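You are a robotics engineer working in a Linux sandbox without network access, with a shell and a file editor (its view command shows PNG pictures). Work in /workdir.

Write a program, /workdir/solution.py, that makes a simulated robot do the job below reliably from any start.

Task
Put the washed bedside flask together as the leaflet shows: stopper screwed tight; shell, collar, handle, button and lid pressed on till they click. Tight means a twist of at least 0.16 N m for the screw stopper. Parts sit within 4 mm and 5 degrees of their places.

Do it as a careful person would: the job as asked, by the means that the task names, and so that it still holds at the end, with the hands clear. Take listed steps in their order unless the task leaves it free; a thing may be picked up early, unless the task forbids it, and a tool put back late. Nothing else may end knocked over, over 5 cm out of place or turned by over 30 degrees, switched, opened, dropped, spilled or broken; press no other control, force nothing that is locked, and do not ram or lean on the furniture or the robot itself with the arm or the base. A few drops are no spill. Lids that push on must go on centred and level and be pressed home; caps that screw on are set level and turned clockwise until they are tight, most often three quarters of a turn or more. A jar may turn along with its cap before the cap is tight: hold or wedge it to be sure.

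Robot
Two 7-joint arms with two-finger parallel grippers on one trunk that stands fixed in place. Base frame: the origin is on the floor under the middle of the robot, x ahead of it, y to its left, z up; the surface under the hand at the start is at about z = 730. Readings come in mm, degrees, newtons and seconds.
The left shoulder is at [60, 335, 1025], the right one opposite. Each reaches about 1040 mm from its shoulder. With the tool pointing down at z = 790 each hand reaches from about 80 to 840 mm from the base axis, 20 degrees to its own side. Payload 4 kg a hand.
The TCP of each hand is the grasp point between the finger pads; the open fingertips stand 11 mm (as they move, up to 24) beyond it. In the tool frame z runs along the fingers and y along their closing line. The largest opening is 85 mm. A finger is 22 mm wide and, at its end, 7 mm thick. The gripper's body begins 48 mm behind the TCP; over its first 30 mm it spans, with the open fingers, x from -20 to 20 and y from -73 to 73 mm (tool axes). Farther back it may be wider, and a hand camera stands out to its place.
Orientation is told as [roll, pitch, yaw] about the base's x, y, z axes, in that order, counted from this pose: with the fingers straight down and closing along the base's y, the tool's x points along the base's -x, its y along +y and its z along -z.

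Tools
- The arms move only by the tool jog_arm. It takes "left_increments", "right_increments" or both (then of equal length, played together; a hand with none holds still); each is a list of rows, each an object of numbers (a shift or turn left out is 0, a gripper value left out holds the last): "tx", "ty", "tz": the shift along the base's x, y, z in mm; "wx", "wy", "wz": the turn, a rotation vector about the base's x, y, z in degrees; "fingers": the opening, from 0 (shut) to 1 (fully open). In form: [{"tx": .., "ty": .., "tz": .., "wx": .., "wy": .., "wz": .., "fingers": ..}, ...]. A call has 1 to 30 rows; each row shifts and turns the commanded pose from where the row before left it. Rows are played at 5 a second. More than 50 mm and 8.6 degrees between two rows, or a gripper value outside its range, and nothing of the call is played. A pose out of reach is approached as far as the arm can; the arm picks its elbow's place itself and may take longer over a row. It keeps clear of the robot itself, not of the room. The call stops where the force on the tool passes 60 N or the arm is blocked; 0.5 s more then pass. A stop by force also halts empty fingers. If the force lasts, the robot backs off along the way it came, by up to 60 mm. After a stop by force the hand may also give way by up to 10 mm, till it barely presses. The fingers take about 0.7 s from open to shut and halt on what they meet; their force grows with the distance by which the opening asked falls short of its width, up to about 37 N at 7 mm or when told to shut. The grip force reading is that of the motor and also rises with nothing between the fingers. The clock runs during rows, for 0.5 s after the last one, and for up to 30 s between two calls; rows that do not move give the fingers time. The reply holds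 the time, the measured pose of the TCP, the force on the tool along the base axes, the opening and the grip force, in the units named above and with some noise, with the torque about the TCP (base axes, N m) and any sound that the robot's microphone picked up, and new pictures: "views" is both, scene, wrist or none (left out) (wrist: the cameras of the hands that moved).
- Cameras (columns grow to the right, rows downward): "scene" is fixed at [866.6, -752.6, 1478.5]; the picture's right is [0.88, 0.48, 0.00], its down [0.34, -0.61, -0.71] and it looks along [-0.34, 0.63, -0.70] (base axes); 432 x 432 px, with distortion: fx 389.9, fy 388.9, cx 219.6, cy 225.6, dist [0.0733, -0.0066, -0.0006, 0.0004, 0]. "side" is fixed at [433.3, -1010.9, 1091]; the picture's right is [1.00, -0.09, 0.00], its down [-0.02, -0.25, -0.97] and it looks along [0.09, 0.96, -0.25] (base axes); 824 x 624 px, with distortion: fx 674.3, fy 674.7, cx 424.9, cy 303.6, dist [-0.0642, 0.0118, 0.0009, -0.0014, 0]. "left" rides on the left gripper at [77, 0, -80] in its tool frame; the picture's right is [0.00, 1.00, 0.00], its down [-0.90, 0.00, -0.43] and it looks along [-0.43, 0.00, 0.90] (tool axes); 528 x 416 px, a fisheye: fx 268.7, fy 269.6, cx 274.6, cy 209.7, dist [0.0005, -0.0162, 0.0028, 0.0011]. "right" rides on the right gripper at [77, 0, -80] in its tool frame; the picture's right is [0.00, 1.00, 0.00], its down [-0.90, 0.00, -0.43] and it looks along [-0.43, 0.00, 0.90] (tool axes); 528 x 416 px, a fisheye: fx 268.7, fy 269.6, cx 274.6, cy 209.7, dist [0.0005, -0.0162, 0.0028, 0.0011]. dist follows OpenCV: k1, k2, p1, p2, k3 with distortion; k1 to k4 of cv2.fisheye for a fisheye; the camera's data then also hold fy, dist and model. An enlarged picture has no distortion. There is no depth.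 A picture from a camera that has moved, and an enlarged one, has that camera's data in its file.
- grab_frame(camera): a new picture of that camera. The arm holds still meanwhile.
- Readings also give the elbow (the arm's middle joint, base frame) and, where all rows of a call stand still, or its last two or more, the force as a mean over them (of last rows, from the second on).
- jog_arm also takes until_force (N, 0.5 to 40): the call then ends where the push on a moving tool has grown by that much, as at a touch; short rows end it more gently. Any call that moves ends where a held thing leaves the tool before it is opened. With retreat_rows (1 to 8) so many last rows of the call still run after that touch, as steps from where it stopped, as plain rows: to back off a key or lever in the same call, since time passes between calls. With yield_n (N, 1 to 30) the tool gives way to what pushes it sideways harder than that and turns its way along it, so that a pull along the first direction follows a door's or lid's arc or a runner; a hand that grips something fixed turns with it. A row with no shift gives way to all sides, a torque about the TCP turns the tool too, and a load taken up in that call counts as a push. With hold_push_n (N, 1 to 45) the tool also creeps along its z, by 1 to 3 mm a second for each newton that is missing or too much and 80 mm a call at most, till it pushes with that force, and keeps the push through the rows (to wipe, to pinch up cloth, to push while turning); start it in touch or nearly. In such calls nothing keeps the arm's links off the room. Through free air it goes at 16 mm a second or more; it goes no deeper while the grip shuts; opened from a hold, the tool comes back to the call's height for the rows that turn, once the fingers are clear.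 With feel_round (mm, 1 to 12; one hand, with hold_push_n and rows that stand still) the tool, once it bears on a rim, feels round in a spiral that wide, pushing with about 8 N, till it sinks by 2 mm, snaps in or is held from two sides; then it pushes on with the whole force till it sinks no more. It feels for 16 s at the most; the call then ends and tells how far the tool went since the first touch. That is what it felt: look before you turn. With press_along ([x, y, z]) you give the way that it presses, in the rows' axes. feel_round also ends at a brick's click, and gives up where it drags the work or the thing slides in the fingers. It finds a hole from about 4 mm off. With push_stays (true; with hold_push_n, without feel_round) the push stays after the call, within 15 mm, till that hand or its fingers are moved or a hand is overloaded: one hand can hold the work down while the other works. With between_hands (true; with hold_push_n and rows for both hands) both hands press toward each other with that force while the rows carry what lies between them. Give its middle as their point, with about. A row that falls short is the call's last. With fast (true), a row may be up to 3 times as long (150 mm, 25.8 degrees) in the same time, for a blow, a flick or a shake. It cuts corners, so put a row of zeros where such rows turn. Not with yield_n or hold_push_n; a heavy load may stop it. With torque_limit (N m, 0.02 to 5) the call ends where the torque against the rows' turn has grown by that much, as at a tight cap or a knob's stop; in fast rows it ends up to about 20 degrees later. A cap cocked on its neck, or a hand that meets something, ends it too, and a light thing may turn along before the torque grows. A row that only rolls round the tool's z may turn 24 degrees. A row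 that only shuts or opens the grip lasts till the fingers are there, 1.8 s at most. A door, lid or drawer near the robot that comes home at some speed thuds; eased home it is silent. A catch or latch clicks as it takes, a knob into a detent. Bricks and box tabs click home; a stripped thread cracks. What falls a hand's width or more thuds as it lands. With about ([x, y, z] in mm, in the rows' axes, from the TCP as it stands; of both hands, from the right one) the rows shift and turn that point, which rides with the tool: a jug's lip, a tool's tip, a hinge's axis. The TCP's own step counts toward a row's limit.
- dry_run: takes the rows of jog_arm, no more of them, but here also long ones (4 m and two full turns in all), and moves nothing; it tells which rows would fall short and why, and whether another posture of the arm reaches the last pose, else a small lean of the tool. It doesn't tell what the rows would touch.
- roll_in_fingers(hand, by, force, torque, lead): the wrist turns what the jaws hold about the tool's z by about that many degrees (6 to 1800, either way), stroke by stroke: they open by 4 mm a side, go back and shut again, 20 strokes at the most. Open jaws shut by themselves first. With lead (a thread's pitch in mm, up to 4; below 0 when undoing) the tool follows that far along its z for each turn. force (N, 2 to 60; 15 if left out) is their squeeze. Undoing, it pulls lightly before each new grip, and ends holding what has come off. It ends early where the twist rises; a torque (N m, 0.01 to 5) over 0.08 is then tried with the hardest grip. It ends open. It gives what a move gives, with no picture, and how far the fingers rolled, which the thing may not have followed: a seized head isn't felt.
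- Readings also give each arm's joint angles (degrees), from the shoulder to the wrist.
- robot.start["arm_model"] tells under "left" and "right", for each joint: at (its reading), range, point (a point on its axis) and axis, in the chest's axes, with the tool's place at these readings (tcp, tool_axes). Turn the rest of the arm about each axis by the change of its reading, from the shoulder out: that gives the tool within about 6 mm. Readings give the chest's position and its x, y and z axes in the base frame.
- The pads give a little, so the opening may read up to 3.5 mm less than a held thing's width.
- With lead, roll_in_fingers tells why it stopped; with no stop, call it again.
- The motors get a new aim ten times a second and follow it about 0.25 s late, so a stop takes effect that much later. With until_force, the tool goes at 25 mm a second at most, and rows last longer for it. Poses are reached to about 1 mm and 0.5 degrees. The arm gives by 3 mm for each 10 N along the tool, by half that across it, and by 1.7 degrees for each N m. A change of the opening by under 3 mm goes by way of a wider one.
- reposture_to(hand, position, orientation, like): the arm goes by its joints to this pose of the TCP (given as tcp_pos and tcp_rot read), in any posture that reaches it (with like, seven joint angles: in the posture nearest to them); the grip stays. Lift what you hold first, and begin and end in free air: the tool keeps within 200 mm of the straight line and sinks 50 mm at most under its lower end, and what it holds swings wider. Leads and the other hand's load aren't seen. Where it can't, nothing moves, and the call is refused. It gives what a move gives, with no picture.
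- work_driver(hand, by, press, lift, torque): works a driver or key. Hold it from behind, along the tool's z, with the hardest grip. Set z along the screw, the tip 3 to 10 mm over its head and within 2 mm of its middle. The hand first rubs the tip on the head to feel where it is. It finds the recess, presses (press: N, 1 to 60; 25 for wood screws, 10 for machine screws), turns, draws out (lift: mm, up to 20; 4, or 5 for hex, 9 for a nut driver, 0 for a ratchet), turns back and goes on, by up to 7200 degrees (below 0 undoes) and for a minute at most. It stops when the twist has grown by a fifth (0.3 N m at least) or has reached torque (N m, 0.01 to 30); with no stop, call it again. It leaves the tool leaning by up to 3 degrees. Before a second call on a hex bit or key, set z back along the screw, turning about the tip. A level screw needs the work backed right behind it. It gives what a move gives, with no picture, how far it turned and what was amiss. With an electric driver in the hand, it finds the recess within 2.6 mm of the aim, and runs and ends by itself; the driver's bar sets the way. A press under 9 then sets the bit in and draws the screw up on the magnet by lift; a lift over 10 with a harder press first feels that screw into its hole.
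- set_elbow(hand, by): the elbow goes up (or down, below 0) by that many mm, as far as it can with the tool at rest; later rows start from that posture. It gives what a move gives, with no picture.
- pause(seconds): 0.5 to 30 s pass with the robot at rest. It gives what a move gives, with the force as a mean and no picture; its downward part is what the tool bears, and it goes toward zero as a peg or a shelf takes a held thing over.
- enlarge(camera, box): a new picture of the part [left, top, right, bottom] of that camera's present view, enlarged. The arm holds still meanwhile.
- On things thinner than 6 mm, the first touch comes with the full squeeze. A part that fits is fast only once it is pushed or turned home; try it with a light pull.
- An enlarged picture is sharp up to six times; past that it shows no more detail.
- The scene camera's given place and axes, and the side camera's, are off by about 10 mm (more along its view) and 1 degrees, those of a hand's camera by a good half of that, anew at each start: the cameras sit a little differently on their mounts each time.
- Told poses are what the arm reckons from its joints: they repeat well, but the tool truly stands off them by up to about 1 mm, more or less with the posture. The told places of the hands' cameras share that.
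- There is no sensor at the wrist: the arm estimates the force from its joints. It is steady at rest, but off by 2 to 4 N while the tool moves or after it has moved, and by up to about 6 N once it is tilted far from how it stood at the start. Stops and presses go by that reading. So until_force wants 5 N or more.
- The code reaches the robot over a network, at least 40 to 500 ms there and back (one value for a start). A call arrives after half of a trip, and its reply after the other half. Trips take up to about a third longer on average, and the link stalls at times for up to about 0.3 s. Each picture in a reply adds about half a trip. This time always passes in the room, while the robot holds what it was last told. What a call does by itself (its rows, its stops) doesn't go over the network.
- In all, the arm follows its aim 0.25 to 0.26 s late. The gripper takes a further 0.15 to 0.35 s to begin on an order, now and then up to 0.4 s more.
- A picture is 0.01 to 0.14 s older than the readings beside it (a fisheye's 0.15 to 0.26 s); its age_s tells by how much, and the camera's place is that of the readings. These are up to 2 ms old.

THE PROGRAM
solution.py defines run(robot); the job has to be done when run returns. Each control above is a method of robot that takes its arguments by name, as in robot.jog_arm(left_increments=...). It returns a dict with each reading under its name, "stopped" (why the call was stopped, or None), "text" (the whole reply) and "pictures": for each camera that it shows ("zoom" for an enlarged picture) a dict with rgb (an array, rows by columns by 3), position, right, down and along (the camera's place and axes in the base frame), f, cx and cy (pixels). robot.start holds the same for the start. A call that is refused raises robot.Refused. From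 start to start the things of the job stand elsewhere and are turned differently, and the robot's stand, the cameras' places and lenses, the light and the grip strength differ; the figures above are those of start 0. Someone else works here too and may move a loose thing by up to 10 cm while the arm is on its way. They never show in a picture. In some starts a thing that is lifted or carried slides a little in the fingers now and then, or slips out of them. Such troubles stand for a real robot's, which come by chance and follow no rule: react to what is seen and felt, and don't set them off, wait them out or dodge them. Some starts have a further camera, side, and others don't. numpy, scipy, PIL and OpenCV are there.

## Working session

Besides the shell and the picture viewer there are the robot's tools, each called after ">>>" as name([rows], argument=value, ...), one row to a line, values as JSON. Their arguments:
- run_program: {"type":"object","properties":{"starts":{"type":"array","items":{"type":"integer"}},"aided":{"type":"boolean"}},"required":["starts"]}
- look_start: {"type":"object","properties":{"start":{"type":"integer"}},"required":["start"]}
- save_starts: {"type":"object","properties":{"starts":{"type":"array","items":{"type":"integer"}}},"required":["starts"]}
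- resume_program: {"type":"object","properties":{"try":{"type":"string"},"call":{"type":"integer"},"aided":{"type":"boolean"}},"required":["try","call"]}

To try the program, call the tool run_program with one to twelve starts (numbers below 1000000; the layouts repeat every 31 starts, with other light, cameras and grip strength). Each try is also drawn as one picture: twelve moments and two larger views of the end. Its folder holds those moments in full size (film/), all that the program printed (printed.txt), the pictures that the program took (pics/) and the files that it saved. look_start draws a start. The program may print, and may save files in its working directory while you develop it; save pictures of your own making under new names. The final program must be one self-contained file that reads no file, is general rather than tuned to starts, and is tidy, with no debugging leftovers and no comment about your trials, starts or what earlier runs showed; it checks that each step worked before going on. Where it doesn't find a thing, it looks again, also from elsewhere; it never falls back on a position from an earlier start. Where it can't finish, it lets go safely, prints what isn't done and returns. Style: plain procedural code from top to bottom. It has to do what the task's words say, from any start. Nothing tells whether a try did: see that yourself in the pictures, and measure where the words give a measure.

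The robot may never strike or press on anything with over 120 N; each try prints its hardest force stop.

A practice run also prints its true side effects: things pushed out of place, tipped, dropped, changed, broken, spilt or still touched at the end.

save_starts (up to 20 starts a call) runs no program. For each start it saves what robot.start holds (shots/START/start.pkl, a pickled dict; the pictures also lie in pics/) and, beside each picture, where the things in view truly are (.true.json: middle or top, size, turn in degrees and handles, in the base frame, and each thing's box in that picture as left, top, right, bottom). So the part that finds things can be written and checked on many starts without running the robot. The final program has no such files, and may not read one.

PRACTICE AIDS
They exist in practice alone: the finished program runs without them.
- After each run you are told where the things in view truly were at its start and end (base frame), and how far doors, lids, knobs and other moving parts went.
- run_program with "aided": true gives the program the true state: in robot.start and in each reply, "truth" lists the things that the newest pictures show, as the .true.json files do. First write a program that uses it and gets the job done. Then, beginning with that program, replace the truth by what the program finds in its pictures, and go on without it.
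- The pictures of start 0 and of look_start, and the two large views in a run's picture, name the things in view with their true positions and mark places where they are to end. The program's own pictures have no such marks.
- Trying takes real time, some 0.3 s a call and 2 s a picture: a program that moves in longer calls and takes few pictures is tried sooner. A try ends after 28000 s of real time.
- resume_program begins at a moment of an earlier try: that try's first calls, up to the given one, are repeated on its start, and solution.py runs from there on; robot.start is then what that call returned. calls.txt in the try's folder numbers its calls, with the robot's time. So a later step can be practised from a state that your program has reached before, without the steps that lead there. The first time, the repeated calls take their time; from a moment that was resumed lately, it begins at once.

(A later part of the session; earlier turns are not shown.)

>>> run_program(starts=[33,36,37,40,41,43,44,46,48,51,53,59])

```text
start 33: the program ran to its end; ended at 767 s after 371 calls; force stops 0; side effects: none; picture: runs/033_start33/film.png
truly, at the start (base frame, mm): flask foot middle [672.0, 104.0, 741.0], turned -106.0 degrees; rubber cushion middle [519.0, 279.0, 742.0], turned -172.0 degrees; glass liner middle [629.0, -80.0, 811.0], turned 25.0 degrees; cork spacer middle [518.0, -23.0, 740.0], turned 6.0 degrees; neck seal middle [371.0, 124.0, 737.0], turned 63.0 degrees; tea strainer middle [910.0, 0.0, 764.0], turned -152.0 degrees; steel shell middle [441.0, 186.0, 805.0], turned -126.0 degrees; spout collar middle [773.0, -36.0, 762.0], turned 36.0 degrees; flask handle middle [864.0, -158.0, 788.0], turned -18.0 degrees;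 screw stopper middle [609.0, -253.0, 747.0], turned 8.0 degrees; pour button middle [596.0, 14.0, 741.0], turned -85.0 degrees; steel lid middle [676.0, -184.0, 753.0], turned 26.0 degrees; leaflet middle [807.0, 282.0, 863.0], turned -41.0 degrees
truly, at the end (base frame, mm): flask foot middle [439.0, 42.0, 741.0], turned -123.0 degrees; rubber cushion middle [439.0, 42.0, 754.0], turned 156.0 degrees; glass liner middle [439.0, 41.0, 847.0], turned 38.0 degrees; cork spacer middle [439.0, 41.0, 897.0], turned 19.0 degrees; neck seal middle [439.0, 41.0, 925.0], turned 45.0 degrees; tea strainer middle [439.0, 42.0, 922.0], turned 144.0 degrees; steel shell middle [439.0, 42.0, 817.0], turned -143.0 degrees; spout collar middle [439.0, 46.0, 914.0], turned 88.0 degrees; flask handle middle [441.0, 105.0, 865.0], turned 88.0 degrees; screw stopper middle [439.0, 42.0, 955.0], turned -143.0 degrees; pour button middle [439.0, 42.0, 973.0], turned -85.0 degrees; steel lid middle [439.0, 42.0, 970.0], turned 57.0 degrees; door lever middle [609.0, 766.0, 1021.0], turned to -0.0 degrees (shut 0.0, open 40.0); room light switch rocker middle [838.0, 485.0, 1243.0], turned to 7.0 degrees (shut -7.0, open 7.0)
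truly, parts that move: room light switch rocker turns from -7 (shut) to 7 (open) degrees: 7 at the start, 7 to 7 on the way, 7 at the end; door lever turns from 0 (shut) to 40 (open) degrees: -0 at the start, -0 to -0 on the way, -0 at the end
The flask is put together.

start 36: the program ran to its end; ended at 752 s after 396 calls; force stops 0; side effects: none; picture: runs/033_start36/film.png
truly, at the start (base frame, mm): flask foot middle [615.0, 46.0, 741.0], turned 125.0 degrees; rubber cushion middle [809.0, -183.0, 742.0], turned 116.0 degrees; glass liner middle [823.0, -26.0, 811.0], turned 93.0 degrees; cork spacer middle [694.0, -20.0, 740.0], turned 134.0 degrees; neck seal middle [461.0, -52.0, 737.0], turned -130.0 degrees; tea strainer middle [716.0, -158.0, 764.0], turned 92.0 degrees; steel shell middle [586.0, 170.0, 805.0], turned 28.0 degrees; spout collar middle [732.0, 98.0, 762.0], turned 46.0 degrees; flask handle middle [591.0, -125.0, 788.0], turned -66.0 degrees; screw stopper middle [664.0, -232.0, 747.0], turned -12.0 degrees; pour button middle [652.0, -87.0, 741.0], turned -50.0 degrees; steel lid middle [805.0, -302.0, 753.0], turned 59.0 degrees; leaflet middle [893.0, 182.0, 863.0], turned -42.0 degrees
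truly, at the end (base frame, mm): flask foot middle [521.0, 35.0, 741.0], turned 109.0 degrees; rubber cushion middle [522.0, 34.0, 754.0], turned 115.0 degrees; glass liner middle [521.0, 35.0, 847.0], turned 104.0 degrees; cork spacer middle [521.0, 35.0, 897.0], turned 148.0 degrees; neck seal middle [521.0, 35.0, 925.0], turned -116.0 degrees; tea strainer middle [521.0, 35.0, 922.0], turned 122.0 degrees; steel shell middle [521.0, 35.0, 817.0], turned 12.0 degrees; spout collar middle [522.0, 31.0, 914.0], turned -76.0 degrees; flask handle middle [537.0, -26.0, 865.0], turned -76.0 degrees; screw stopper middle [522.0, 35.0, 955.0], turned -162.0 degrees; pour button middle [522.0, 35.0, 973.0], turned -35.0 degrees; steel lid middle [522.0, 35.0, 970.0], turned 88.0 degrees; door lever middle [679.0, 695.0, 1021.0], turned to -0.0 degrees (shut 0.0, open 40.0)
truly, parts that move: door lever turns from 0 (shut) to 40 (open) degrees: -0 at the start, -0 to -0 on the way, -0 at the end
liner: it has slid in the fingers
The flask is put together.

start 37: the program ran to its end; ended at 832 s after 340 calls; force stops 0; side effects: none; picture: runs/033_start37/film.png
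truly, at the start (base frame, mm): flask foot middle [639.0, -81.0, 741.0], turned -144.0 degrees; rubber cushion middle [419.0, -66.0, 742.0], turned -106.0 degrees; glass liner middle [789.0, -29.0, 811.0], turned -29.0 degrees; cork spacer middle [549.0, -12.0, 740.0], turned 41.0 degrees; neck seal middle [675.0, 60.0, 737.0], turned 10.0 degrees; tea strainer middle [573.0, 75.0, 764.0], turned 154.0 degrees; steel shell middle [462.0, 92.0, 805.0], turned 31.0 degrees; spout collar middle [757.0, -192.0, 762.0], turned -42.0 degrees; flask handle middle [944.0, -166.0, 788.0], turned -58.0 degrees; screw stopper middle [566.0, -167.0, 747.0], turned -82.0 degrees; pour button middle [636.0, -188.0, 741.0], turned -143.0 degrees; steel lid middle [662.0, -326.0, 753.0], turned 80.0 degrees; leaflet middle [813.0, 202.0, 863.0], turned -53.0 degrees
truly, at the end (base frame, mm): flask foot middle [500.0, -100.0, 741.0], turned -144.0 degrees; rubber cushion middle [501.0, -100.0, 754.0], turned -122.0 degrees; glass liner middle [500.0, -100.0, 847.0], turned -60.0 degrees; cork spacer middle [500.0, -100.0, 897.0], turned 41.0 degrees; neck seal middle [500.0, -100.0, 925.0], turned -6.0 degrees; tea strainer middle [501.0, -100.0, 922.0], turned 148.0 degrees; steel shell middle [500.0, -100.0, 817.0], turned 16.0 degrees; spout collar middle [501.0, -96.0, 914.0], turned 75.0 degrees; flask handle middle [517.0, -39.0, 865.0], turned 74.0 degrees; screw stopper middle [500.0, -100.0, 955.0], turned 112.0 degrees; pour button middle [500.0, -100.0, 973.0], turned -127.0 degrees; steel lid middle [500.0, -100.0, 970.0], turned 110.0 degrees; door lever middle [644.0, 660.0, 1021.0], turned to -0.0 degrees (shut 0.0, open 40.0); door middle [440.0, 864.0, 999.0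], turned to 0.0 degrees (shut 0.0, open 100.0)
truly, parts that move: room light switch rocker turns from -7 (shut) to 7 (open) degrees: 7 at the start, 7 to 7 on the way, 7 at the end; door lever turns from 0 (shut) to 40 (open) degrees: -0 at the start, -0 to -0 on the way, -0 at the end; door turns from 0 (shut) to 100 (open) degrees: 0 at the start, 0 to 0 on the way, 0 at the end
The flask is put together.

start 40: the program ran to its end; ended at 603 s after 312 calls; force stops 0; side effects: none; picture: runs/033_start40/film.png
truly, at the start (base frame, mm): flask foot middle [454.0, -88.0, 741.0], turned -122.0 degrees; rubber cushion middle [488.0, -232.0, 742.0], turned -47.0 degrees; glass liner middle [516.0, 76.0, 811.0], turned 106.0 degrees; cork spacer middle [328.0, -2.0, 740.0], turned 111.0 degrees; neck seal middle [433.0, 11.0, 737.0], turned 7.0 degrees; tea strainer middle [378.0, 130.0, 764.0], turned 12.0 degrees; steel shell middle [648.0, 169.0, 805.0], turned 45.0 degrees; spout collar middle [619.0, -210.0, 762.0], turned 108.0 degrees; flask handle middle [420.0, -426.0, 788.0], turned 21.0 degrees; screw stopper middle [326.0, -218.0, 747.0], turned 97.0 degrees; pour button middle [529.0, -309.0, 741.0], turned -157.0 degrees; steel lid middle [345.0, -314.0, 753.0], turned 177.0 degrees; shower gel bottle middle [410.0, -500.0, 794.0], turned -87.0 degrees; shampoo bottle middle [540.0, -505.0, 794.0], turned -85.0 degrees; conditioner bottle middle [415.0, -590.0, 794.0], turned -96.0 degrees; drip dish middle [635.0, -565.0, 739.0], turned -88.0 degrees
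truly, at the end (base frame, mm): flask foot middle [457.0, -89.0, 741.0], turned -123.0 degrees; rubber cushion middle [457.0, -89.0, 754.0], turned -28.0 degrees; glass liner middle [456.0, -89.0, 847.0], turned 90.0 degrees; cork spacer middle [457.0, -89.0, 897.0], turned 110.0 degrees; neck seal middle [457.0, -89.0, 925.0], turned 2.0 degrees; tea strainer middle [457.0, -89.0, 922.0], turned -19.0 degrees; steel shell middle [457.0, -89.0, 817.0], turned 14.0 degrees; spout collar middle [455.0, -86.0, 914.0], turned 119.0 degrees; flask handle middle [426.0, -33.0, 865.0], turned 118.0 degrees; screw stopper middle [457.0, -89.0, 955.0], turned -69.0 degrees; pour button middle [457.0, -89.0, 973.0], turned -127.0 degrees; steel lid middle [457.0, -89.0, 970.0], turned -153.0 degrees; shower gel bottle middle [410.0, -500.0, 794.0], turned -87.0 degrees; shampoo bottle middle [540.0, -505.0, 794.0], turned -85.0 degrees; conditioner bottle middle [415.0, -590.0, 794.0], turned -96.0 degrees; drip dish middle [635.0, -565.0, 739.0], turned -88.0 degrees
The flask is put together.

start 41: the program ran to its end; ended at 978 s after 425 calls; force stops 0; side effects: none; picture: runs/033_start41/film.png
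truly, at the start (base frame, mm): flask foot middle [514.0, -17.0, 741.0], turned -18.0 degrees; rubber cushion middle [537.0, -168.0, 742.0], turned 56.0 degrees; glass liner middle [651.0, 78.0, 811.0], turned 36.0 degrees; cork spacer middle [663.0, -106.0, 740.0], turned -146.0 degrees; neck seal middle [318.0, 51.0, 737.0], turned 95.0 degrees; tea strainer middle [580.0, 181.0, 764.0], turned -122.0 degrees; steel shell middle [406.0, 111.0, 805.0], turned -75.0 degrees; spout collar middle [754.0, -25.0, 762.0], turned -116.0 degrees; flask handle middle [906.0, -102.0, 788.0], turned -84.0 degrees; screw stopper middle [674.0, -257.0, 747.0], turned -2.0 degrees; pour button middle [604.0, -210.0, 741.0], turned -10.0 degrees; steel lid middle [757.0, -198.0, 753.0], turned 160.0 degrees; leaflet middle [785.0, 265.0, 863.0], turned -55.0 degrees; room light switch rocker middle [838.0, 414.0, 1243.0], turned to 7.0 degrees (shut -7.0, open 7.0)
truly, at the end (base frame, mm): flask foot middle [515.0, -16.0, 741.0], turned -18.0 degrees; rubber cushion middle [515.0, -17.0, 754.0], turned -93.0 degrees; glass liner middle [515.0, -16.0, 847.0], turned 20.0 degrees; cork spacer middle [515.0, -16.0, 897.0], turned -133.0 degrees; neck seal middle [515.0, -16.0, 925.0], turned 80.0 degrees; tea strainer middle [516.0, -16.0, 922.0], turned -137.0 degrees; steel shell middle [515.0, -16.0, 817.0], turned -76.0 degrees; spout collar middle [514.0, -20.0, 914.0], turned -106.0 degrees; flask handle middle [498.0, -77.0, 865.0], turned -106.0 degrees; screw stopper middle [515.0, -16.0, 955.0], turned -153.0 degrees; pour button middle [515.0, -16.0, 973.0], turned 6.0 degrees; steel lid middle [515.0, -16.0, 970.0], turned -171.0 degrees; door lever middle [609.0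, 695.0, 1021.0], turned to -0.0 degrees (shut 0.0, open 40.0); room light switch rocker middle [838.0, 414.0, 1243.0], turned to 7.0 degrees (shut -7.0, open 7.0)
truly, parts that move: room light switch rocker turns from -7 (shut) to 7 (open) degrees: 7 at the start, 7 to 7 on the way, 7 at the end; door lever turns from 0 (shut) to 40 (open) degrees: -0 at the start, -0 to -0 on the way, -0 at the end
cushion: stopped in row 12 (right hand): the held thing left the tool; the commanded pose 
spacer: it is not where it was
The flask is put together.

start 43: the program ran to its end; ended at 716 s after 378 calls; force stops 0; side effects: none; picture: runs/033_start43/film.png
truly, at the start (base frame, mm): flask foot middle [519.0, 62.0, 741.0], turned 158.0 degrees; rubber cushion middle [746.0, -263.0, 742.0], turned 153.0 degrees; glass liner middle [484.0, 206.0, 811.0], turned -163.0 degrees; cork spacer middle [654.0, -124.0, 740.0], turned -34.0 degrees; neck seal middle [411.0, 29.0, 737.0], turned 1.0 degrees; tea strainer middle [603.0, -184.0, 764.0], turned -124.0 degrees; steel shell middle [598.0, -31.0, 805.0], turned 48.0 degrees; spout collar middle [757.0, -46.0, 762.0], turned 145.0 degrees; flask handle middle [945.0, -158.0, 788.0], turned 43.0 degrees; screw stopper middle [661.0, -317.0, 747.0], turned -176.0 degrees; pour button middle [531.0, -180.0, 741.0], turned -13.0 degrees; steel lid middle [828.0, -335.0, 753.0], turned -70.0 degrees; leaflet middle [884.0, 146.0, 863.0], turned -46.0 degrees; shower gel bottle middle [856.0, -417.0, 794.0], turned -42.0 degrees
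truly, at the end (base frame, mm): flask foot middle [517.0, 64.0, 741.0], turned 158.0 degrees; rubber cushion middle [517.0, 64.0, 754.0], turned -162.0 degrees; glass liner middle [516.0, 64.0, 847.0], turned -177.0 degrees; cork spacer middle [517.0, 64.0, 897.0], turned -19.0 degrees; neck seal middle [517.0, 64.0, 925.0], turned 2.0 degrees; tea strainer middle [516.0, 64.0, 922.0], turned -95.0 degrees; steel shell middle [517.0, 64.0, 817.0], turned 63.0 degrees; spout collar middle [516.0, 67.0, 914.0], turned 105.0 degrees; flask handle middle [501.0, 125.0, 865.0], turned 104.0 degrees; screw stopper middle [517.0, 64.0, 955.0], turned 49.0 degrees; pour button middle [517.0, 64.0, 973.0], turned 17.0 degrees; steel lid middle [517.0, 64.0, 970.0], turned -25.0 degrees; door lever middle [609.0, 695.0, 1021.0], turned to -0.0 degrees (shut 0.0, open 40.0)
truly, parts that move: door lever turns from 0 (shut) to 40 (open) degrees: -0 at the start, -0 to -0 on the way, -0 at the end
The flask is put together.

start 44: the program ran to its end; ended at 793 s after 339 calls; force stops 0; side effects: none; picture: runs/033_start44/film.png
truly, at the start (base frame, mm): flask foot middle [557.0, 42.0, 741.0], turned 123.0 degrees; rubber cushion middle [555.0, -160.0, 742.0], turned -79.0 degrees; glass liner middle [609.0, 215.0, 811.0], turned 81.0 degrees; cork spacer middle [398.0, 186.0, 740.0], turned -148.0 degrees; neck seal middle [315.0, 128.0, 737.0], turned 42.0 degrees; tea strainer middle [430.0, 83.0, 764.0], turned -5.0 degrees; steel shell middle [503.0, 264.0, 805.0], turned -47.0 degrees; spout collar middle [647.0, -70.0, 762.0], turned 91.0 degrees; flask handle middle [710.0, -160.0, 788.0], turned 49.0 degrees; screw stopper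 middle [730.0, -2.0, 747.0], turned -30.0 degrees; pour button middle [689.0, 91.0, 741.0], turned 12.0 degrees; steel lid middle [854.0, -230.0, 753.0], turned -168.0 degrees; leaflet middle [819.0, 308.0, 863.0], turned -52.0 degrees
truly, at the end (base frame, mm): flask foot middle [559.0, 44.0, 741.0], turned 122.0 degrees; rubber cushion middle [559.0, 44.0, 754.0], turned -64.0 degrees; glass liner middle [558.0, 44.0, 847.0], turned 66.0 degrees; cork spacer middle [559.0, 44.0, 897.0], turned -164.0 degrees; neck seal middle [558.0, 44.0, 925.0], turned 14.0 degrees; tea strainer middle [559.0, 44.0, 922.0], turned -5.0 degrees; steel shell middle [559.0, 44.0, 817.0], turned -65.0 degrees; spout collar middle [558.0, 48.0, 914.0], turned 104.0 degrees; flask handle middle [543.0, 105.0, 865.0], turned 103.0 degrees; screw stopper middle [559.0, 44.0, 955.0], turned 149.0 degrees; pour button middle [559.0, 44.0, 973.0], turned -2.0 degrees; steel lid middle [559.0, 44.0, 970.0], turned -138.0 degrees; door lever middle [609.0, 766.0, 1021.0], turned to -0.0 degrees (shut 0.0, open 40.0)
truly, parts that move: door lever turns from 0 (shut) to 40 (open) degrees: -0 at the start, -0 to -0 on the way, -0 at the end
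shell: it has slid in the fingers
shell: it has slid in the fingers
The flask is put together.

start 46: the program ran to its end; ended at 674 s after 342 calls; force stops 0; side effects: none; picture: runs/033_start46/film.png
truly, at the start (base frame, mm): flask foot middle [601.0, -170.0, 741.0], turned -147.0 degrees; rubber cushion middle [424.0, 174.0, 742.0], turned -118.0 degrees; glass liner middle [490.0, -100.0, 811.0], turned -14.0 degrees; cork spacer middle [374.0, 32.0, 740.0], turned 31.0 degrees; neck seal middle [537.0, 132.0, 737.0], turned 32.0 degrees; tea strainer middle [565.0, 53.0, 764.0], turned 147.0 degrees; steel shell middle [501.0, 234.0, 805.0], turned 142.0 degrees; spout collar middle [676.0, -13.0, 762.0], turned 132.0 degrees; flask handle middle [755.0, 46.0, 788.0], turned -89.0 degrees; screw stopper middle [478.0, 78.0, 747.0], turned -137.0 degrees; pour button middle [774.0, -166.0, 741.0], turned -107.0 degrees; steel lid middle [782.0, -348.0, 753.0], turned -56.0 degrees
truly, at the end (base frame, mm): flask foot middle [601.0, -169.0, 741.0], turned -147.0 degrees; rubber cushion middle [601.0, -169.0, 754.0], turned -149.0 degrees; glass liner middle [601.0, -169.0, 847.0], turned -29.0 degrees; cork spacer middle [601.0, -169.0, 897.0], turned 0.0 degrees; neck seal middle [601.0, -169.0, 925.0], turned 2.0 degrees; tea strainer middle [601.0, -169.0, 922.0], turned 132.0 degrees; steel shell middle [601.0, -169.0, 817.0], turned 82.0 degrees; spout collar middle [600.0, -173.0, 914.0], turned -106.0 degrees; flask handle middle [584.0, -230.0, 865.0], turned -106.0 degrees; screw stopper middle [601.0, -169.0, 955.0], turned 10.0 degrees; pour button middle [601.0, -169.0, 973.0], turned -107.0 degrees;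 steel lid middle [601.0, -169.0, 970.0], turned -41.0 degrees; door lever middle [609.0, 695.0, 1021.0], turned to -0.0 degrees (shut 0.0, open 40.0); room light switch rocker middle [838.0, 414.0, 1243.0], turned to 7.0 degrees (shut -7.0, open 7.0)
truly, parts that move: room light switch rocker turns from -7 (shut) to 7 (open) degrees: 7 at the start, 7 to 7 on the way, 7 at the end; door lever turns from 0 (shut) to 40 (open) degrees: -0 at the start, -0 to -0 on the way, -0 at the end
stopper: it has slid in the fingers
The flask is put together.

start 48: the program ran to its end; ended at 762 s after 387 calls; force stops 0; side effects: none; picture: runs/033_start48/film.png
truly, at the start (base frame, mm): flask foot middle [713.0, -58.0, 741.0], turned -91.0 degrees; rubber cushion middle [553.0, -70.0, 742.0], turned -130.0 degrees; glass liner middle [655.0, 150.0, 811.0], turned 151.0 degrees; cork spacer middle [442.0, -7.0, 740.0], turned -88.0 degrees; neck seal middle [497.0, 123.0, 737.0], turned 67.0 degrees; tea strainer middle [837.0, -317.0, 764.0], turned -165.0 degrees; steel shell middle [597.0, 242.0, 805.0], turned 65.0 degrees; spout collar middle [865.0, -11.0, 762.0], turned 48.0 degrees; flask handle middle [592.0, 72.0, 788.0], turned -152.0 degrees; screw stopper middle [366.0, 47.0, 747.0], turned 41.0 degrees; pour button middle [509.0, -130.0, 741.0], turned 94.0 degrees; steel lid middle [805.0, -185.0, 753.0], turned 27.0 degrees; leaflet middle [835.0, 289.0, 863.0], turned -52.0 degrees
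truly, at the end (base frame, mm): flask foot middle [604.0, -156.0, 741.0], turned -91.0 degrees; rubber cushion middle [604.0, -156.0, 754.0], turned -146.0 degrees; glass liner middle [603.0, -156.0, 847.0], turned 121.0 degrees; cork spacer middle [603.0, -156.0, 897.0], turned -120.0 degrees; neck seal middle [603.0, -155.0, 925.0], turned 37.0 degrees; tea strainer middle [604.0, -156.0, 922.0], turned -151.0 degrees; steel shell middle [604.0, -156.0, 817.0], turned 35.0 degrees; spout collar middle [605.0, -160.0, 914.0], turned -76.0 degrees; flask handle middle [619.0, -217.0, 865.0], turned -76.0 degrees; screw stopper middle [604.0, -156.0, 955.0], turned -170.0 degrees; pour button middle [604.0, -156.0, 973.0], turned 94.0 degrees; steel lid middle [603.0, -156.0, 971.0], turned 42.0 degrees; door lever middle [644.0, 731.0, 1021.0], turned to -0.0 degrees (shut 0.0, open 40.0)
truly, parts that move: room light switch rocker turns from -7 (shut) to 7 (open) degrees: 7 at the start, 7 to 7 on the way, 7 at the end; door lever turns from 0 (shut) to 40 (open) degrees: -0 at the start, -0 to -0 on the way, -0 at the end
button: it has slid in the fingers
button: it has slid in the fingers
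button: it has slid in the fingers
button: it has slid in the fingers
button: it has slid in the fingers
The flask is put together.

start 51: the program ran to its end; ended at 7121 s after 4133 calls; force stops 0; side effects: none; picture: runs/033_start51/film.png
truly, at the start (base frame, mm): flask foot middle [497.0, 271.0, 741.0], turned 49.0 degrees; rubber cushion middle [652.0, -119.0, 742.0], turned -94.0 degrees; glass liner middle [590.0, 199.0, 811.0], turned -92.0 degrees; cork spacer middle [731.0, 161.0, 740.0], turned -61.0 degrees; neck seal middle [457.0, -12.0, 737.0], turned -176.0 degrees; tea strainer middle [704.0, -59.0, 764.0], turned -40.0 degrees; steel shell middle [448.0, 134.0, 805.0], turned -145.0 degrees; spout collar middle [586.0, 36.0, 762.0], turned -38.0 degrees; flask handle middle [786.0, -104.0, 788.0], turned -180.0 degrees; screw stopper middle [551.0, -71.0, 747.0], turned -155.0 degrees; pour button middle [828.0, 33.0, 741.0], turned 160.0 degrees; steel lid middle [851.0, -218.0, 753.0], turned 142.0 degrees; door lever middle [644.0, 801.0, 1021.0], turned to -0.0 degrees (shut 0.0, open 40.0)
truly, at the end (base frame, mm): flask foot middle [497.0, 272.0, 741.0], turned 49.0 degrees; rubber cushion middle [497.0, 272.0, 754.0], turned -169.0 degrees; glass liner middle [496.0, 272.0, 847.0], turned -92.0 degrees; cork spacer middle [497.0, 272.0, 897.0], turned -46.0 degrees; neck seal middle [497.0, 272.0, 925.0], turned -146.0 degrees; tea strainer middle [704.0, -59.0, 764.0], turned -40.0 degrees; steel shell middle [497.0, 272.0, 817.0], turned -130.0 degrees; spout collar middle [494.0, 275.0, 914.0], turned 135.0 degrees; flask handle middle [221.0, 50.0, 71.0], turned 155.0 degrees; screw stopper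 middle [557.0, -75.0, 747.0], turned -152.0 degrees; pour button middle [828.0, 33.0, 741.0], turned 160.0 degrees; steel lid middle [851.0, -218.0, 753.0], turned 142.0 degrees; door lever middle [644.0, 801.0, 1021.0], turned to -0.0 degrees (shut 0.0, open 40.0)
truly, parts that move: door lever turns from 0 (shut) to 40 (open) degrees: -0 at the start, -0 to -0 on the way, -0 at the end; room light switch rocker turns from -7 (shut) to 7 (open) degrees: 7 at the start, 7 to 7 on the way, 7 at the end
handle: it has slid in the fingers
handle: it is not where it was
handle: stopped in row 6 (right hand): the held thing left the tool; the commanded pose is
handle: stopped in row 6 (left hand): the held thing left the tool; the commanded pose is 
handle: the handle is nowhere to be seen
handle: the handle is nowhere to be seen
handle: the handle is nowhere to be seen
handle: the handle is nowhere to be seen
handle: the handle is nowhere to be seen
handle: the handle is nowhere to be seen
Not done: fit the handle, fit the strainer, fit the stopper, fasten the stopper, fit the b

start 53: the program did not end by itself; ended at 54 s after 26 calls; force stops 0; side effects: none; picture: runs/033_start53/film.png
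truly, at the start (base frame, mm): flask foot middle [615.0, 97.0, 741.0], turned 128.0 degrees; rubber cushion middle [612.0, -98.0, 742.0], turned 51.0 degrees; glass liner middle [716.0, -153.0, 811.0], turned -62.0 degrees; cork spacer middle [467.0, -9.0, 740.0], turned -29.0 degrees; neck seal middle [674.0, -21.0, 737.0], turned 85.0 degrees; tea strainer middle [633.0, -206.0, 764.0], turned 13.0 degrees; steel shell middle [492.0, 125.0, 805.0], turned -138.0 degrees; spout collar middle [897.0, -136.0, 762.0], turned 46.0 degrees; flask handle middle [746.0, -231.0, 788.0], turned -129.0 degrees; screw stopper middle [515.0, -159.0, 747.0], turned -47.0 degrees; pour button middle [557.0, -232.0, 741.0], turned 118.0 degrees; steel lid middle [655.0, -344.0, 753.0], turned -121.0 degrees; leaflet middle [791.0, 189.0, 863.0], turned -49.0 degrees; door lever middle [609.0, 625.0, 1021.0], turned to -0.0 degrees (shut 0.0, open 40.0); room light switch rocker middle [838.0, 343.0, 1243.0], turned to 7.0 degrees (shut -7.0, open 7.0)
truly, at the end (base frame, mm): flask foot middle [615.0, 97.0, 741.0], turned 128.0 degrees; rubber cushion middle [612.0, -98.0, 742.0], turned 51.0 degrees; glass liner middle [716.0, -153.0, 811.0], turned -62.0 degrees; cork spacer middle [467.0, -9.0, 740.0], turned -29.0 degrees; neck seal middle [674.0, -21.0, 737.0], turned 85.0 degrees; tea strainer middle [633.0, -206.0, 764.0], turned 13.0 degrees; steel shell middle [492.0, 125.0, 805.0], turned -138.0 degrees; spout collar middle [897.0, -136.0, 762.0], turned 46.0 degrees; flask handle middle [746.0, -231.0, 788.0], turned -129.0 degrees; screw stopper middle [515.0, -159.0, 747.0], turned -47.0 degrees; pour button middle [557.0, -232.0, 741.0], turned 118.0 degrees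; steel lid middle [655.0, -344.0, 753.0], turned -121.0 degrees; door lever middle [609.0, 625.0, 1021.0], turned to -0.0 degrees (shut 0.0, open 40.0); door middle [404.0, 829.0, 999.0], turned to 0.0 degrees (shut 0.0, open 100.0); room light switch rocker middle [838.0, 343.0, 1243.0], turned to 7.0 degrees (shut -7.0, open 7.0)
truly, parts that move: door lever turns from 0 (shut) to 40 (open) degrees: -0 at the start, -0 to -0 on the way, -0 at the end; room light switch rocker turns from -7 (shut) to 7 (open) degrees: 7 at the start, 7 to 7 on the way, 7 at the end; door turns from 0 (shut) to 100 (open) degrees: 0 at the start, 0 to 0 on the way, 0 at the end

start 59: the program ran to its end; ended at 939 s after 403 calls; force stops 0; side effects: none; picture: runs/033_start59/film.png
truly, at the start (base frame, mm): flask foot middle [528.0, -158.0, 741.0], turned 128.0 degrees; rubber cushion middle [416.0, 55.0, 742.0], turned 138.0 degrees; glass liner middle [545.0, 21.0, 811.0], turned -169.0 degrees; cork spacer middle [654.0, -77.0, 740.0], turned -48.0 degrees; neck seal middle [380.0, -7.0, 737.0], turned -111.0 degrees; tea strainer middle [727.0, -427.0, 764.0], turned -104.0 degrees; steel shell middle [579.0, 204.0, 805.0], turned 173.0 degrees; spout collar middle [790.0, -171.0, 762.0], turned 127.0 degrees; flask handle middle [884.0, -369.0, 788.0], turned -10.0 degrees; screw stopper middle [614.0, -221.0, 747.0], turned -127.0 degrees; pour button middle [420.0, -73.0, 741.0], turned 72.0 degrees; steel lid middle [668.0, -288.0, 753.0], turned 123.0 degrees; leaflet middle [894.0, 48.0, 863.0], turned -53.0 degrees; room light switch rocker middle [838.0, 343.0, 1243.0], turned to 7.0 degrees (shut -7.0, open 7.0)
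truly, at the end (base frame, mm): flask foot middle [528.0, -161.0, 741.0], turned 127.0 degrees; rubber cushion middle [527.0, -161.0, 754.0], turned 100.0 degrees; glass liner middle [527.0, -160.0, 847.0], turned 174.0 degrees; cork spacer middle [528.0, -160.0, 897.0], turned -50.0 degrees; neck seal middle [528.0, -161.0, 925.0], turned -143.0 degrees; tea strainer middle [528.0, -161.0, 922.0], turned -91.0 degrees; steel shell middle [528.0, -161.0, 817.0], turned 130.0 degrees; spout collar middle [526.0, -164.0, 914.0], turned -122.0 degrees; flask handle middle [495.0, -215.0, 865.0], turned -121.0 degrees; screw stopper middle [528.0, -161.0, 955.0], turned 67.0 degrees; pour button middle [528.0, -161.0, 973.0], turned 57.0 degrees; steel lid middle [528.0, -161.0, 970.0], turned 142.0 degrees; door lever middle [609.0, 625.0, 1021.0], turned to -0.0 degrees (shut 0.0, open 40.0); door middle [404.0, 829.0, 999.0], turned to 0.0 degrees (shut 0.0, open 100.0); room light switch rocker middle [838.0, 343.0, 1243.0], turned to 7.0 degrees (shut -7.0, open 7.0)
truly, parts that move: room light switch rocker turns from -7 (shut) to 7 (open) degrees: 7 at the start, 7 to 7 on the way, 7 at the end; door lever turns from 0 (shut) to 40 (open) degrees: -0 at the start, -0 to -0 on the way, -0 at the end; door turns from 0 (shut) to 100 (open) degrees: 0 at the start, 0 to 0 on the way, 0 at the end
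collar: it is turned differently
collar: stopped in row 8 (right hand): the held thing left the tool; the commanded pose is
strainer: stopped in row 9 (right hand): the held thing left the tool; the commanded pose 
The flask is put together.
```

```bash
cd /workdir; ls -la runs/033_start53; cat runs/033_start53/printed.txt; tail -5 runs/033_start53/calls.txt | cut -c1-200; tail -5 runs/033_start53/dev.txt | cut -c1-200; free -m; dmesg 2>/dev/null | tail -5
```

```text
total 1192
drwxr-xr-x   4 agent agent    4096 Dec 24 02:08 .
drwxr-xr-x 112 agent agent    4096 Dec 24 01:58 ..
-rw-r--r--   1 agent agent     488 Jan  1  1970 calls.txt
-rw-r--r--   1 agent agent    3646 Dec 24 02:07 dev.txt
drwxr-xr-x   2 agent agent    4096 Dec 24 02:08 film
-rw-r--r--   1 agent agent 1094027 Jan  1  1970 film.png
drwxr-xr-x   2 agent agent    4096 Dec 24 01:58 pics
-rw-r--r--   1 agent agent       0 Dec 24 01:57 printed.txt
-rw-r--r--   1 agent agent   94893 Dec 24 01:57 solution.py
22 44.0 s grab_frame
23 48.2 s jog_arm
24 48.5 s grab_frame
25 53.0 s jog_arm
26 53.2 s grab_frame
[26 53s] FITS handle [(747, -232, 1.0, 0.53), (747, -232, 1.0, 0.53), (865, -483, 1.0, 0.08), (840, -480, 1.0, 0.07)]
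[26 53s] FITS strainer [(633, -207, 1.0, 0.59), (807, 46, 1.0, 0.11), (882, -138, 1.0, 0.07)]
[26 53s] FITS stopper [(514, -159, 1.0, 0.7), (832, 49, 1.0, 0.3), (615, -97, 1.0, 0.22), (674, -21, 1.0, 0.11)]
[26 53s] FITS button [(556, -232, 1.0, 0.71), (670, -21, 1.0, 0.27), (612, -99, 1.0, 0.14), (929, -107, 1.0, 0.08)]
[26 53s] FITS lid [(654, -345, 1.0, 0.4), (819, 53, 1.0, 0.23), (508, -154, 1.0, 0.16), (676, -14, 1.0, 0.09)]
               total        used        free      shared  buff/cache   available
Mem:            3984         386        3305          13         526        3597
Swap:              0           0           0
```

```bash
cd /workdir && cat src/f_survey.py src/d_vision.py
```

```text
# ---------------------------------------------------------------- finding things on the table

def table_match(view, name, rest):
    """Maps of edge match and share in sight over the table, for a part that rests in this way."""
    tile = level_grid((TILE - STEP) / 2, STEP)
    size = TILE // STEP
    maps = np.zeros((2, TILES[0] * size, TILES[1] * size), np.float32)
    light = view["log"].mean(2) * view["free"]
    dimmest = np.percentile(light, 90) - 0.8
    for i, j in np.ndindex(*TILES):
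        pose = frame(CORNER + [(i + 0.5) * TILE, (j + 0.5) * TILE, 0]) @ rest
        if np.mean(sample(light, project(view, pose[:3, 3] + tile[::17])) > dimmest) > 0.03:
            maps[:, i * size:(i + 1) * size, j * size:(j + 1) * size] = edge_match(
                view, name, pose, tile, STEP, most=60).reshape(2, size, size)
    return maps


def likely_places(views, name, rest, slack=0, count=4):
    """The best matching poses on the table; slack is how far the views may disagree."""
    match, in_sight = sum(ndimage.maximum_filter(table_match(view, name, rest), 2 * (slack // STEP) + 1, axes=(1, 2))
                          for view in views)
    score = ndimage.gaussian_filter(match / (in_sight + 1.0), 0.4)
    peaks = np.argwhere((score == ndimage.maximum_filter(score, 11)) & (score > 0))
    peaks = peaks[np.argsort(-score[tuple(peaks.T)])[:count]]
    return [(score[i, j], frame(CORNER + [(i + 0.5) * STEP, (j + 0.5) * STEP, 0]) @ rest) for i, j in peaks]


def adjust_mounts(sightings, places, reach, search=0):
    """One step of fitting the cameras' mounts and the parts' places together.

    A sighting is a view and a part's name, or a view and the finger pads. With search, each part is
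    first looked for that far around its place."""
    columns = {key: 6 * index for index, key in enumerate([*SIDES, *places])}
    rows = []
    for view, name in sightings:
        pose = found = places.get(name, view["tool"])
        if search and name in places:
            found, score = slide_search([view], name, pose, level_grid(search, 2), 2)
            if score < 0.12:
                continue
        points, pixels, normals = seen_edges(view, name, found)
        if len(points) < 8:
            continue
        scale = pixels_per_mm(view, points.mean(0))
        offsets, weights = find_edges(view, pixels, normals, max(min(reach, 1.5) * scale, 1.0))
        points += pose[:3, 3] - found[:3, 3]
        expected = project(view, points)
        jacobian = np.zeros((len(points), 6 * len(columns)))
        for index, twist in enumerate(0.1 * np.eye(6)):
            camera = camera_pose(view) @ frame(twist[:3], twist[3:])
            jacobian[:, columns[view["hand"]] + index] = ((project(view, points, camera) - expected) * normals).sum(1)
            if name in places and index in table_freedoms(name, pose):
                shifted = project(view, apply(moved(np.eye(4), twist, pose[:3, 3]), points))
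                jacobian[:, columns[name] + index] = ((shifted - expected) * normals).sum(1)
        offsets += ((pixels - expected) * normals).sum(1)
        window = max(reach * scale, 0.7)
        rows.append(np.column_stack([10 * jacobian / window, offsets / window, weights]))
    rows = np.vstack(rows)
    step = solve_robustly(rows[:, :-2], rows[:, -2], rows[:, -1], 1.2, np.full(6 * len(columns), 0.02 / reach ** 2))
    for key, first in columns.items():
        twist = step[first:first + 6]
        if key in SIDES:
            state["mount"][key] = state["mount"][key] @ frame(twist[:3], twist[3:])
        else:
            places[key] = moved(places[key], twist, places[key][:3, 3])


def table_freedoms(name, pose):
    return [0, 1, 5] if name in BOXES or lying(pose) else [0, 1]


def unmasked(view):
    return {**view, "free": np.ones_like(view["free"]), "fields": {}}


def centre_on_fingers(views):
    """Shifts the camera's mount so that it sees its own open fingers where they are."""
    hand, ticks = views[0]["hand"], np.arange(-21, 21.1, 1.4)
    shifts = np.array(list(itertools.product(ticks, repeat=3)))
    match = sum(edge_match(unmasked(view), "fingers", view["tool"], shifts @ camera_pose(view)[:3, :3].T, 1.4)[0]
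                for view in views)
    state["mount"][hand] = state["mount"][hand] @ frame(-shifts[match.argmax()])


def table_colour(views):
    colours = np.vstack([view["log"][::4, ::4][view["free"][::4, ::4] > 0] for view in views])
    light = colours.mean(1)
    return np.median(colours[light > np.percentile(light, 75)], 0)


def colour_match(views, name, pose):
    """How well the colour along the outline suits the part, from 0.3 to 1."""
    edges = [(view, seen_edges(view, name, pose)[1]) for view in views]
    colours = [sample(view["log"], pixels) - state["white"][view["hand"]] for view, pixels in edges]
    red, green, blue = np.vstack([np.zeros(3), *colours]).mean(0)
    shades = np.outer(np.linspace(0.5, 1.8, 27), TINTS.get(name, (0.01, -0.01)))
    miss = np.linalg.norm(shades - [red - green, blue - green], axis=1).min()
    return 0.3 + 0.7 * np.exp(-(max(0, miss - 0.04) / 0.06) ** 2)


def unoccupied(name, pose, places):
    return all(gap_to(other, place, middle_of(name, pose)) > 5 for other, place in places.items() if other != name)


def table_fits(views, name, poses, slack=0, count=10, near=None):
    """Fitted poses of the part on free places of the table with their scores, the best first."""
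    peaks = [(score, pose) for rest in poses if views for score, pose in likely_places(views, name, rest, slack, 20)
             if near is None or np.linalg.norm(middle_of(name, pose) - near) < 260]
    fits = []
    for _, pose in sorted(peaks, key=lambda peak: -peak[0]):
        repeats = sum(np.linalg.norm((middle_of(name, pose) - middle_of(name, other))[:2]) < 25 for other, _ in fits)
        if len(fits) == count or repeats > 1 or not unoccupied(name, pose, state["places"]):
            continue
        if name == "collar":
            turned = [pose @ frame(turn=(0, 0, yaw)) for yaw in range(0, 360, 8)]
            pose = max((slide_search(views, name, each, level_grid(2, 2), 3) for each in turned), key=lambda e: e[1])[0]
        pose, share = refine(views, name, pose, np.eye(6)[table_freedoms(name, pose)], reaches=(3, 2, 1.5, 1))
        in_sight = sum(edge_match(view, name, pose, np.zeros((1, 3)), STEP)[1, 0] for view in views)
        in_reach = min(np.linalg.norm((pose[:3, 3] - shoulder)[:2]) for shoulder in SHOULDERS.values()) < 940
        trust = in_sight / (in_sight + len(views) / 8) * (1 if in_reach else 0.5)
        fits.append((pose, share * trust * colour_match(views, name, pose)))
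    return sorted(fits, key=lambda fit: -fit[1])


def find_parts(views):
    """Calibrates the hand cameras on the plainest parts, then finds the others."""
    fingers = [(unmasked(view), "fingers") for view in views if view["opening"] > 84]
    places = {name: table_fits(views, name, rests(name), STEP, 1)[0][0] for name in ("foot", "shell", "collar", "strainer")}
    for reach, search in ((5, 8), (2, 4), (1.2, 0)):
        adjust_mounts([*itertools.product(views, places), *fingers], places, reach, search)
    fits = [(score, name, pose) for name in PARTS
            for pose, score in table_fits(views, name, rests(name), count=3 if name in places else 10)]
    places = {}
    for score, name, pose in sorted(fits, key=lambda fit: -fit[0]):
        if score > 0.17 and name not in places and unoccupied(name, pose, places):
            places[name] = pose
    for reach in (1.5, 1.0, 0.7, 0.5):
        adjust_mounts([*itertools.product(views, places), *fingers], places, reach)
    return places


def agreed_edges(views):
    """Points in the room at which several views see the same edge, with the weight of each."""
    ground = np.dstack([*np.indices(np.multiply(TILES, TILE // STEP)) * STEP, np.zeros(np.multiply(TILES, TILE // STEP))])
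    images = [cv2.GaussianBlur(view["log"], (0, 0), 0.8) for view in views]
    found = []
    for height in range(0, 310, 6):
        points = ground + CORNER + [0, 0, height]
        total, power, count = 0, 0, 0
        for view, image in zip(views, images):
            pixels = project(view, points)
            free, level = cv2.erode(sample(view["free"], pixels), np.ones((5, 5))), sample(image, pixels)
            slope = np.dstack([cv2.Sobel(level, -1, 1, 0), cv2.Sobel(level, -1, 0, 1)])
            size = np.einsum("ijk,ijk->ij", slope, slope)
            total = total + slope * (free / np.sqrt(size + 0.3))[..., None]
            power, count = power + free * size / (size + 0.3), count + free
        pairs = cv2.blur(np.einsum("ijk,ijk->ij", total, total) - power, (3, 3))
        agreed = (pairs > 0.55 * count * (count - 1) + 1.2) & (cv2.erode(count, np.ones((3, 3))) > 2.5)
        found.append(np.column_stack([points[agreed], pairs[agreed] / count[agreed] ** 1.6]))
    return np.vstack(found)


def find_obstacles(views, places):
    """A map of how high other things than the parts stand on the table."""
    edges = agreed_edges(views)
    points, weights = edges[:, :3], edges[:, 3]
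    votes = np.zeros(len(points))
    for view in views:
        pixels = project(view, points)
        seen = ndimage.map_coordinates(view["free"], pixels.T[::-1], order=0) > 0
        cells = tuple(pixels[seen].round().astype(int).T[::-1])
        best = np.zeros(view["free"].shape)
        np.maximum.at(best, cells, weights[seen])
        votes[seen] += np.where(weights[seen] > 0.92 * ndimage.maximum_filter(best, 3)[cells], 1, -1.5)
    keep = (votes > 0) & (points[:, 2] > TABLE + 10) & (points[:, 0] > 240)
    for name, pose in places.items():
        keep &= gap_to(name, pose, points) > np.where(points[:, 2] > TABLE + 25, 16, 35)
    heights = np.zeros(np.multiply(TILES, TILE // STEP))
    np.maximum.at(heights, tuple(((points[keep] - CORNER)[:, :2] // STEP).astype(int).T), points[keep, 2] - TABLE)
    clusters = ndimage.label(ndimage.binary_dilation(heights, iterations=2))[0]
    return heights * (np.bincount(clusters.ravel(), heights.ravel() > 0) >= 14)[clusters]


def map_room():
    """Maps the distance from all but the parts. What lies far from them counts as blocked."""
    cells = np.dstack(np.indices(state["heights"].shape)) * STEP + CORNER[:2]
    for name, pose in state["places"].items():
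        middle = middle_of(name, pose)
        state["heights"][gap_to(name, pose, np.insert(cells, 2, middle[2], axis=2)) < 12] = 0
        state["known"].append(middle[:2])
    inside = cv2.fillConvexPoly(np.zeros(cells.shape[:2], np.uint8),
                                cv2.convexHull(np.int32((state["known"] - CORNER[:2])[:, ::-1] / STEP)), 1)
    unknown = STEP * ndimage.distance_transform_edt(1 - inside) > 160
    empty = np.arange(100) * STEP >= np.where(unknown, 1000, ndimage.grey_closing(state["heights"], 5))[..., None]
    state["room"] = (STEP * ndimage.distance_transform_edt(empty) - STEP).astype(np.float32)

# ---------------------------------------------------------------- pictures

def camera_pose(view):
    return view["told"] @ state["mount"][view["hand"]]


def project(view, points, camera=None):
    """Pixels of base-frame points."""
    local = apply(inverse(camera_pose(view) if camera is None else camera), points)
    lens = view["lens"]
    if lens.get("model") == "fisheye":
        off_axis = np.hypot(local[..., 0], local[..., 1]) + 1e-9
        angle = np.arctan2(off_axis, local[..., 2])
        scale = angle * np.polyval([*lens["dist"][::-1], 1], np.minimum(angle, 1.3) ** 2) / off_axis
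    else:
        scale = 1 / np.maximum(local[..., 2], 1.0)
    return np.stack([lens["cx"] + lens["f"] * scale * local[..., 0],
                     lens["cy"] + lens.get("fy", lens["f"]) * scale * local[..., 1]], -1) - 0.5


def sample(image, pixels):
    """Values of the image at a list or a grid of pixels; zero outside."""
    if not pixels.size:
        return np.zeros(pixels.shape[:-1] + image.shape[2:])
    grid = np.ascontiguousarray(pixels if pixels.ndim == 3 else pixels[None], np.float32)
    values = cv2.remap(image, grid, None, cv2.INTER_LINEAR)
    return values if pixels.ndim == 3 else values[0]


def finger_reach(opening):
    """How far the fingertips stand beyond the TCP."""
    return np.sqrt(57.15 ** 2 - (opening / 2 - 5.5) ** 2) - 32.6


def finger_links(opening):
    """Points on the outside of each link of the two fingers, in the tool's frame."""
    tip, half, share = finger_reach(opening), opening / 2, opening / 85
    inner, outer = (half + 7.5, tip - 44.5), (half + 25.5, tip - 51)
    knuckle = (55.5 + 7 * np.sqrt(abs(share)), -63.5 - 24 * share)
    links = [((half + 3.7, tip - 3.7), (half + 3.7, tip - 36), 11, 3.7), ((half + 7, tip - 11), inner, 11, 6),
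             (inner, outer, 13.5, 6), (outer, knuckle, 13.5, 6), (inner, (13, -77), 19.5, 6),
             (knuckle, (30, -84), 13.5, 6), ((0, -79), (22, -79), 22, 20)]
    pieces = []
    for (start, end, wide, thick), side in itertools.product(links, (-1, 1)):
        corners = box_corners([-1, -1, -1, 1, 1, 1]) * [wide, thick, thick]
        centres = np.linspace([0, *start], [0, *end], 4) * [1, side, 1]
        pieces.append((centres[:, None] + corners).reshape(-1, 3))
    return pieces


def make_view(hand, picture, tool, opening):
    """A picture with its camera and a mask of the pixels that the hand leaves free."""
    told = frame(picture["position"], turn_of(np.column_stack([picture[k] for k in ("right", "down", "along")])))
    rgb = np.asarray(picture["rgb"], np.float32)
    free = np.zeros(rgb.shape[:2], np.float32)
    view = {"hand": hand, "told": told, "tool": tool, "opening": opening, "lens": picture,
            "log": np.log(rgb + 20), "free": free, "fields": {}}
    free[4:-4, 4:-4] = 1
    if picture.get("model") == "fisheye":
        rows, columns = np.indices(free.shape)
        free[np.hypot(columns - picture["cx"], rows - picture["cy"]) > picture["f"]] = 0
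    for points in finger_links(opening):
        pixels = np.clip(project(view, apply(tool, points)), -9000, 9000).astype(np.int32)
        cv2.fillConvexPoly(free, cv2.convexHull(pixels), 0)
    return view


def edge_field(image, blur, free):
    """Edge directions at twice their angle, near length 1 on an edge and near 0 on plain ground."""
    smooth = cv2.GaussianBlur(image, (0, 0), blur)
    gx, gy = cv2.Sobel(smooth, -1, 1, 0), cv2.Sobel(smooth, -1, 0, 1)
    ones = np.ones((1, 3), np.float32)
    a, b = cv2.transform(gx * gx - gy * gy, ones), cv2.transform(2 * gx * gy, ones)
    size = cv2.magnitude(a, b)
    floor = 6 * np.median(size[::4, ::4][free[::4, ::4] > 0.9]) + 1e-4
    weight = free / (size + floor + 0.7 * cv2.GaussianBlur(size, (0, 0), 2 * blur))
    return cv2.merge([a * weight, b * weight])


def view_field(view, blur):
    blur = 2 ** (round(2 * np.log2(np.clip(blur, 0.8, 8))) / 2)
    if blur not in view["fields"]:
        view["fields"][blur] = edge_field(view["log"], blur, view["free"])
    return view["fields"][blur]


def pixels_per_mm(view, point):
    return view["lens"]["f"] / np.linalg.norm(point - view["told"][:3, 3])


def seen_edges(view, name, pose, others=(), masked=True):
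    """Points of the part's edges that show in the view, with their pixels and normals in it."""
    eye, scale = camera_pose(view)[:3, 3], pixels_per_mm(view, pose[:3, 3])
    rows = outline(name, apply(inverse(pose), eye), scale > 1.5)
    points = apply(pose, rows[:, :3])
    pixels = project(view, points)
    along = project(view, apply(pose, rows[:, :3] + 0.1 * rows[:, 3:])) - pixels
    keep = np.linalg.norm(along, axis=1) > 0.025 * scale
    if masked:
        keep &= sample(view["free"], pixels) > 0.9
    for other, place in others:
        keep &= ~hidden(other, apply(inverse(place), points), apply(inverse(place), eye))
    return points[keep], pixels[keep], unit(along[keep]) @ [[0, 1], [-1, 0]]


def doubled(normals):
    return np.column_stack([normals[:, 0] ** 2 - normals[:, 1] ** 2, 2 * normals[:, 0] * normals[:, 1]])


def find_edges(view, pixels, normals, reach):
    """Offsets along the normals to the likeliest edge within about reach pixels, and their weights."""
    blurs = [1.0] if view["lens"].get("model") == "fisheye" else [1.0, 2.0]
    steps = np.arange(-np.ceil(2 * reach) - 3, np.ceil(2 * reach) + 3.1, 0.5)
    line = pixels[:, None] + steps[:, None] * normals[:, None]
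    across = normals[:, None] @ [[0, 1], [-1, 0]]
    values = sum(sample(view["log"], line + k * across) for k in range(-2 * len(blurs), 2 * len(blurs) + 1))
    slope = np.linalg.norm(ndimage.gaussian_filter1d(values, 1.6, axis=1, order=1), axis=2)
    agree = np.max([(sample(view_field(view, blur), line[:, 1:-1]) * doubled(normals)[:, None]).sum(2)
                    for blur in blurs], 0).clip(0)
    before, middle, after = slope[:, :-2], slope[:, 1:-1], slope[:, 2:]
    merit = (middle > before) * (middle >= after) * agree * middle ** 0.3 * np.exp(-0.5 * (steps[1:-1] / reach) ** 2)
    best = np.arange(len(pixels)), merit.argmax(1)
    fine = 0.25 * (after - before)[best] / np.maximum((2 * middle - before - after)[best], 1e-9)
    return steps[1:-1][best[1]] + fine.clip(-0.5, 0.5), agree[best] * (merit[best] > 0)


def level_grid(reach, step):
    ticks = np.arange(-reach, reach + step / 2, step)
    return np.array(list(itertools.product(ticks, ticks, [0.0])))


def edge_match(view, name, pose, shifts, step, others=(), most=150):
    """For each shift of the pose: how well the part's edges match the view, and their share in sight."""
    points, pixels, normals = seen_edges(view, name, pose, others, masked=False)
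    if len(points) < 8:
        return np.zeros((2, len(shifts)))
    chosen = np.unique(np.linspace(0, len(points) - 1, most).astype(int))
    points, middle = points[chosen], points.mean(0)
    centres = project(view, middle + shifts)
    spokes = [project(view, points + axis) - project(view, middle + axis) for axis in np.eye(4, 3)]
    slopes = np.stack([spoke - spokes[3] for spoke in spokes[:3]], 1).astype(np.float32)
    grid = shifts.astype(np.float32) @ slopes + centres.astype(np.float32) + spokes[3][:, None].astype(np.float32)
    field = sample(view_field(view, 0.6 * step * pixels_per_mm(view, middle)), grid)
    match = (field @ doubled(normals[chosen])[:, :, None].astype(np.float32)).mean(0)[:, 0]
    return np.stack([match, sample(view["free"], grid[::4]).mean(0)])


def slide_search(views, name, pose, shifts, step, others=()):
    """The best of the shifted poses, and its score."""
    match, in_sight = sum(edge_match(view, name, pose, shifts, step, others) for view in views)
    score = match / (in_sight + 0.3)
    return frame(shifts[score.argmax()]) @ pose, score.max()


def moved(pose, twist, centre):
    """The pose shifted by twist[:3] and turned about the centre by twist[3:]."""
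    return frame(centre + twist[:3], twist[3:]) @ frame(-centre) @ pose


def solve_robustly(jacobian, offsets, weights, spread, prior):
    step = np.zeros(jacobian.shape[1])
    for _ in range(4):
        weight = weights / (1 + ((offsets - jacobian @ step) / spread) ** 2) ** 2
        step = np.linalg.solve(jacobian.T @ (jacobian * weight[:, None]) + np.diag(prior),
                               jacobian.T @ (weight * offsets))
    return step


def refine(views, name, pose, freedoms, centre=None, others=(), reaches=(1.5, 1.0, 0.6, 0.4, 0.4)):
    """Fits the pose to the edges along the given twists; also gives the share of edges found."""
    freedoms, share = np.array(freedoms, float), 0.0
    centre = pose[:3, 3].copy() if centre is None else centre
    for reach in reaches:
        rows = []
        for view in views:
            points, pixels, normals = seen_edges(view, name, pose, others)
            if len(points) < 8:
                continue
            scale = pixels_per_mm(view, points.mean(0))
            window = max(reach * scale, 1.0)
            offsets, weights = find_edges(view, pixels, normals, window)
            columns = [10 * ((project(view, apply(moved(np.eye(4), 0.1 * twist, centre), points)) - pixels)
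                             * normals).sum(1) for twist in freedoms]
            rows.append(np.column_stack([*np.divide(columns, window), offsets / window, weights]))
        if not rows:
            return pose, 0.0
        rows = np.vstack(rows)
        step = solve_robustly(rows[:, :-2], rows[:, -2], rows[:, -1], 1.2, np.full(len(freedoms), 0.1))
        pose = moved(pose, step @ freedoms, centre)
        share = np.sum((np.abs(rows[:, -2] - rows[:, :-2] @ step) < 0.9) & (rows[:, -1] > 0.25)) / (len(rows) + 10)
    return pose, share
```

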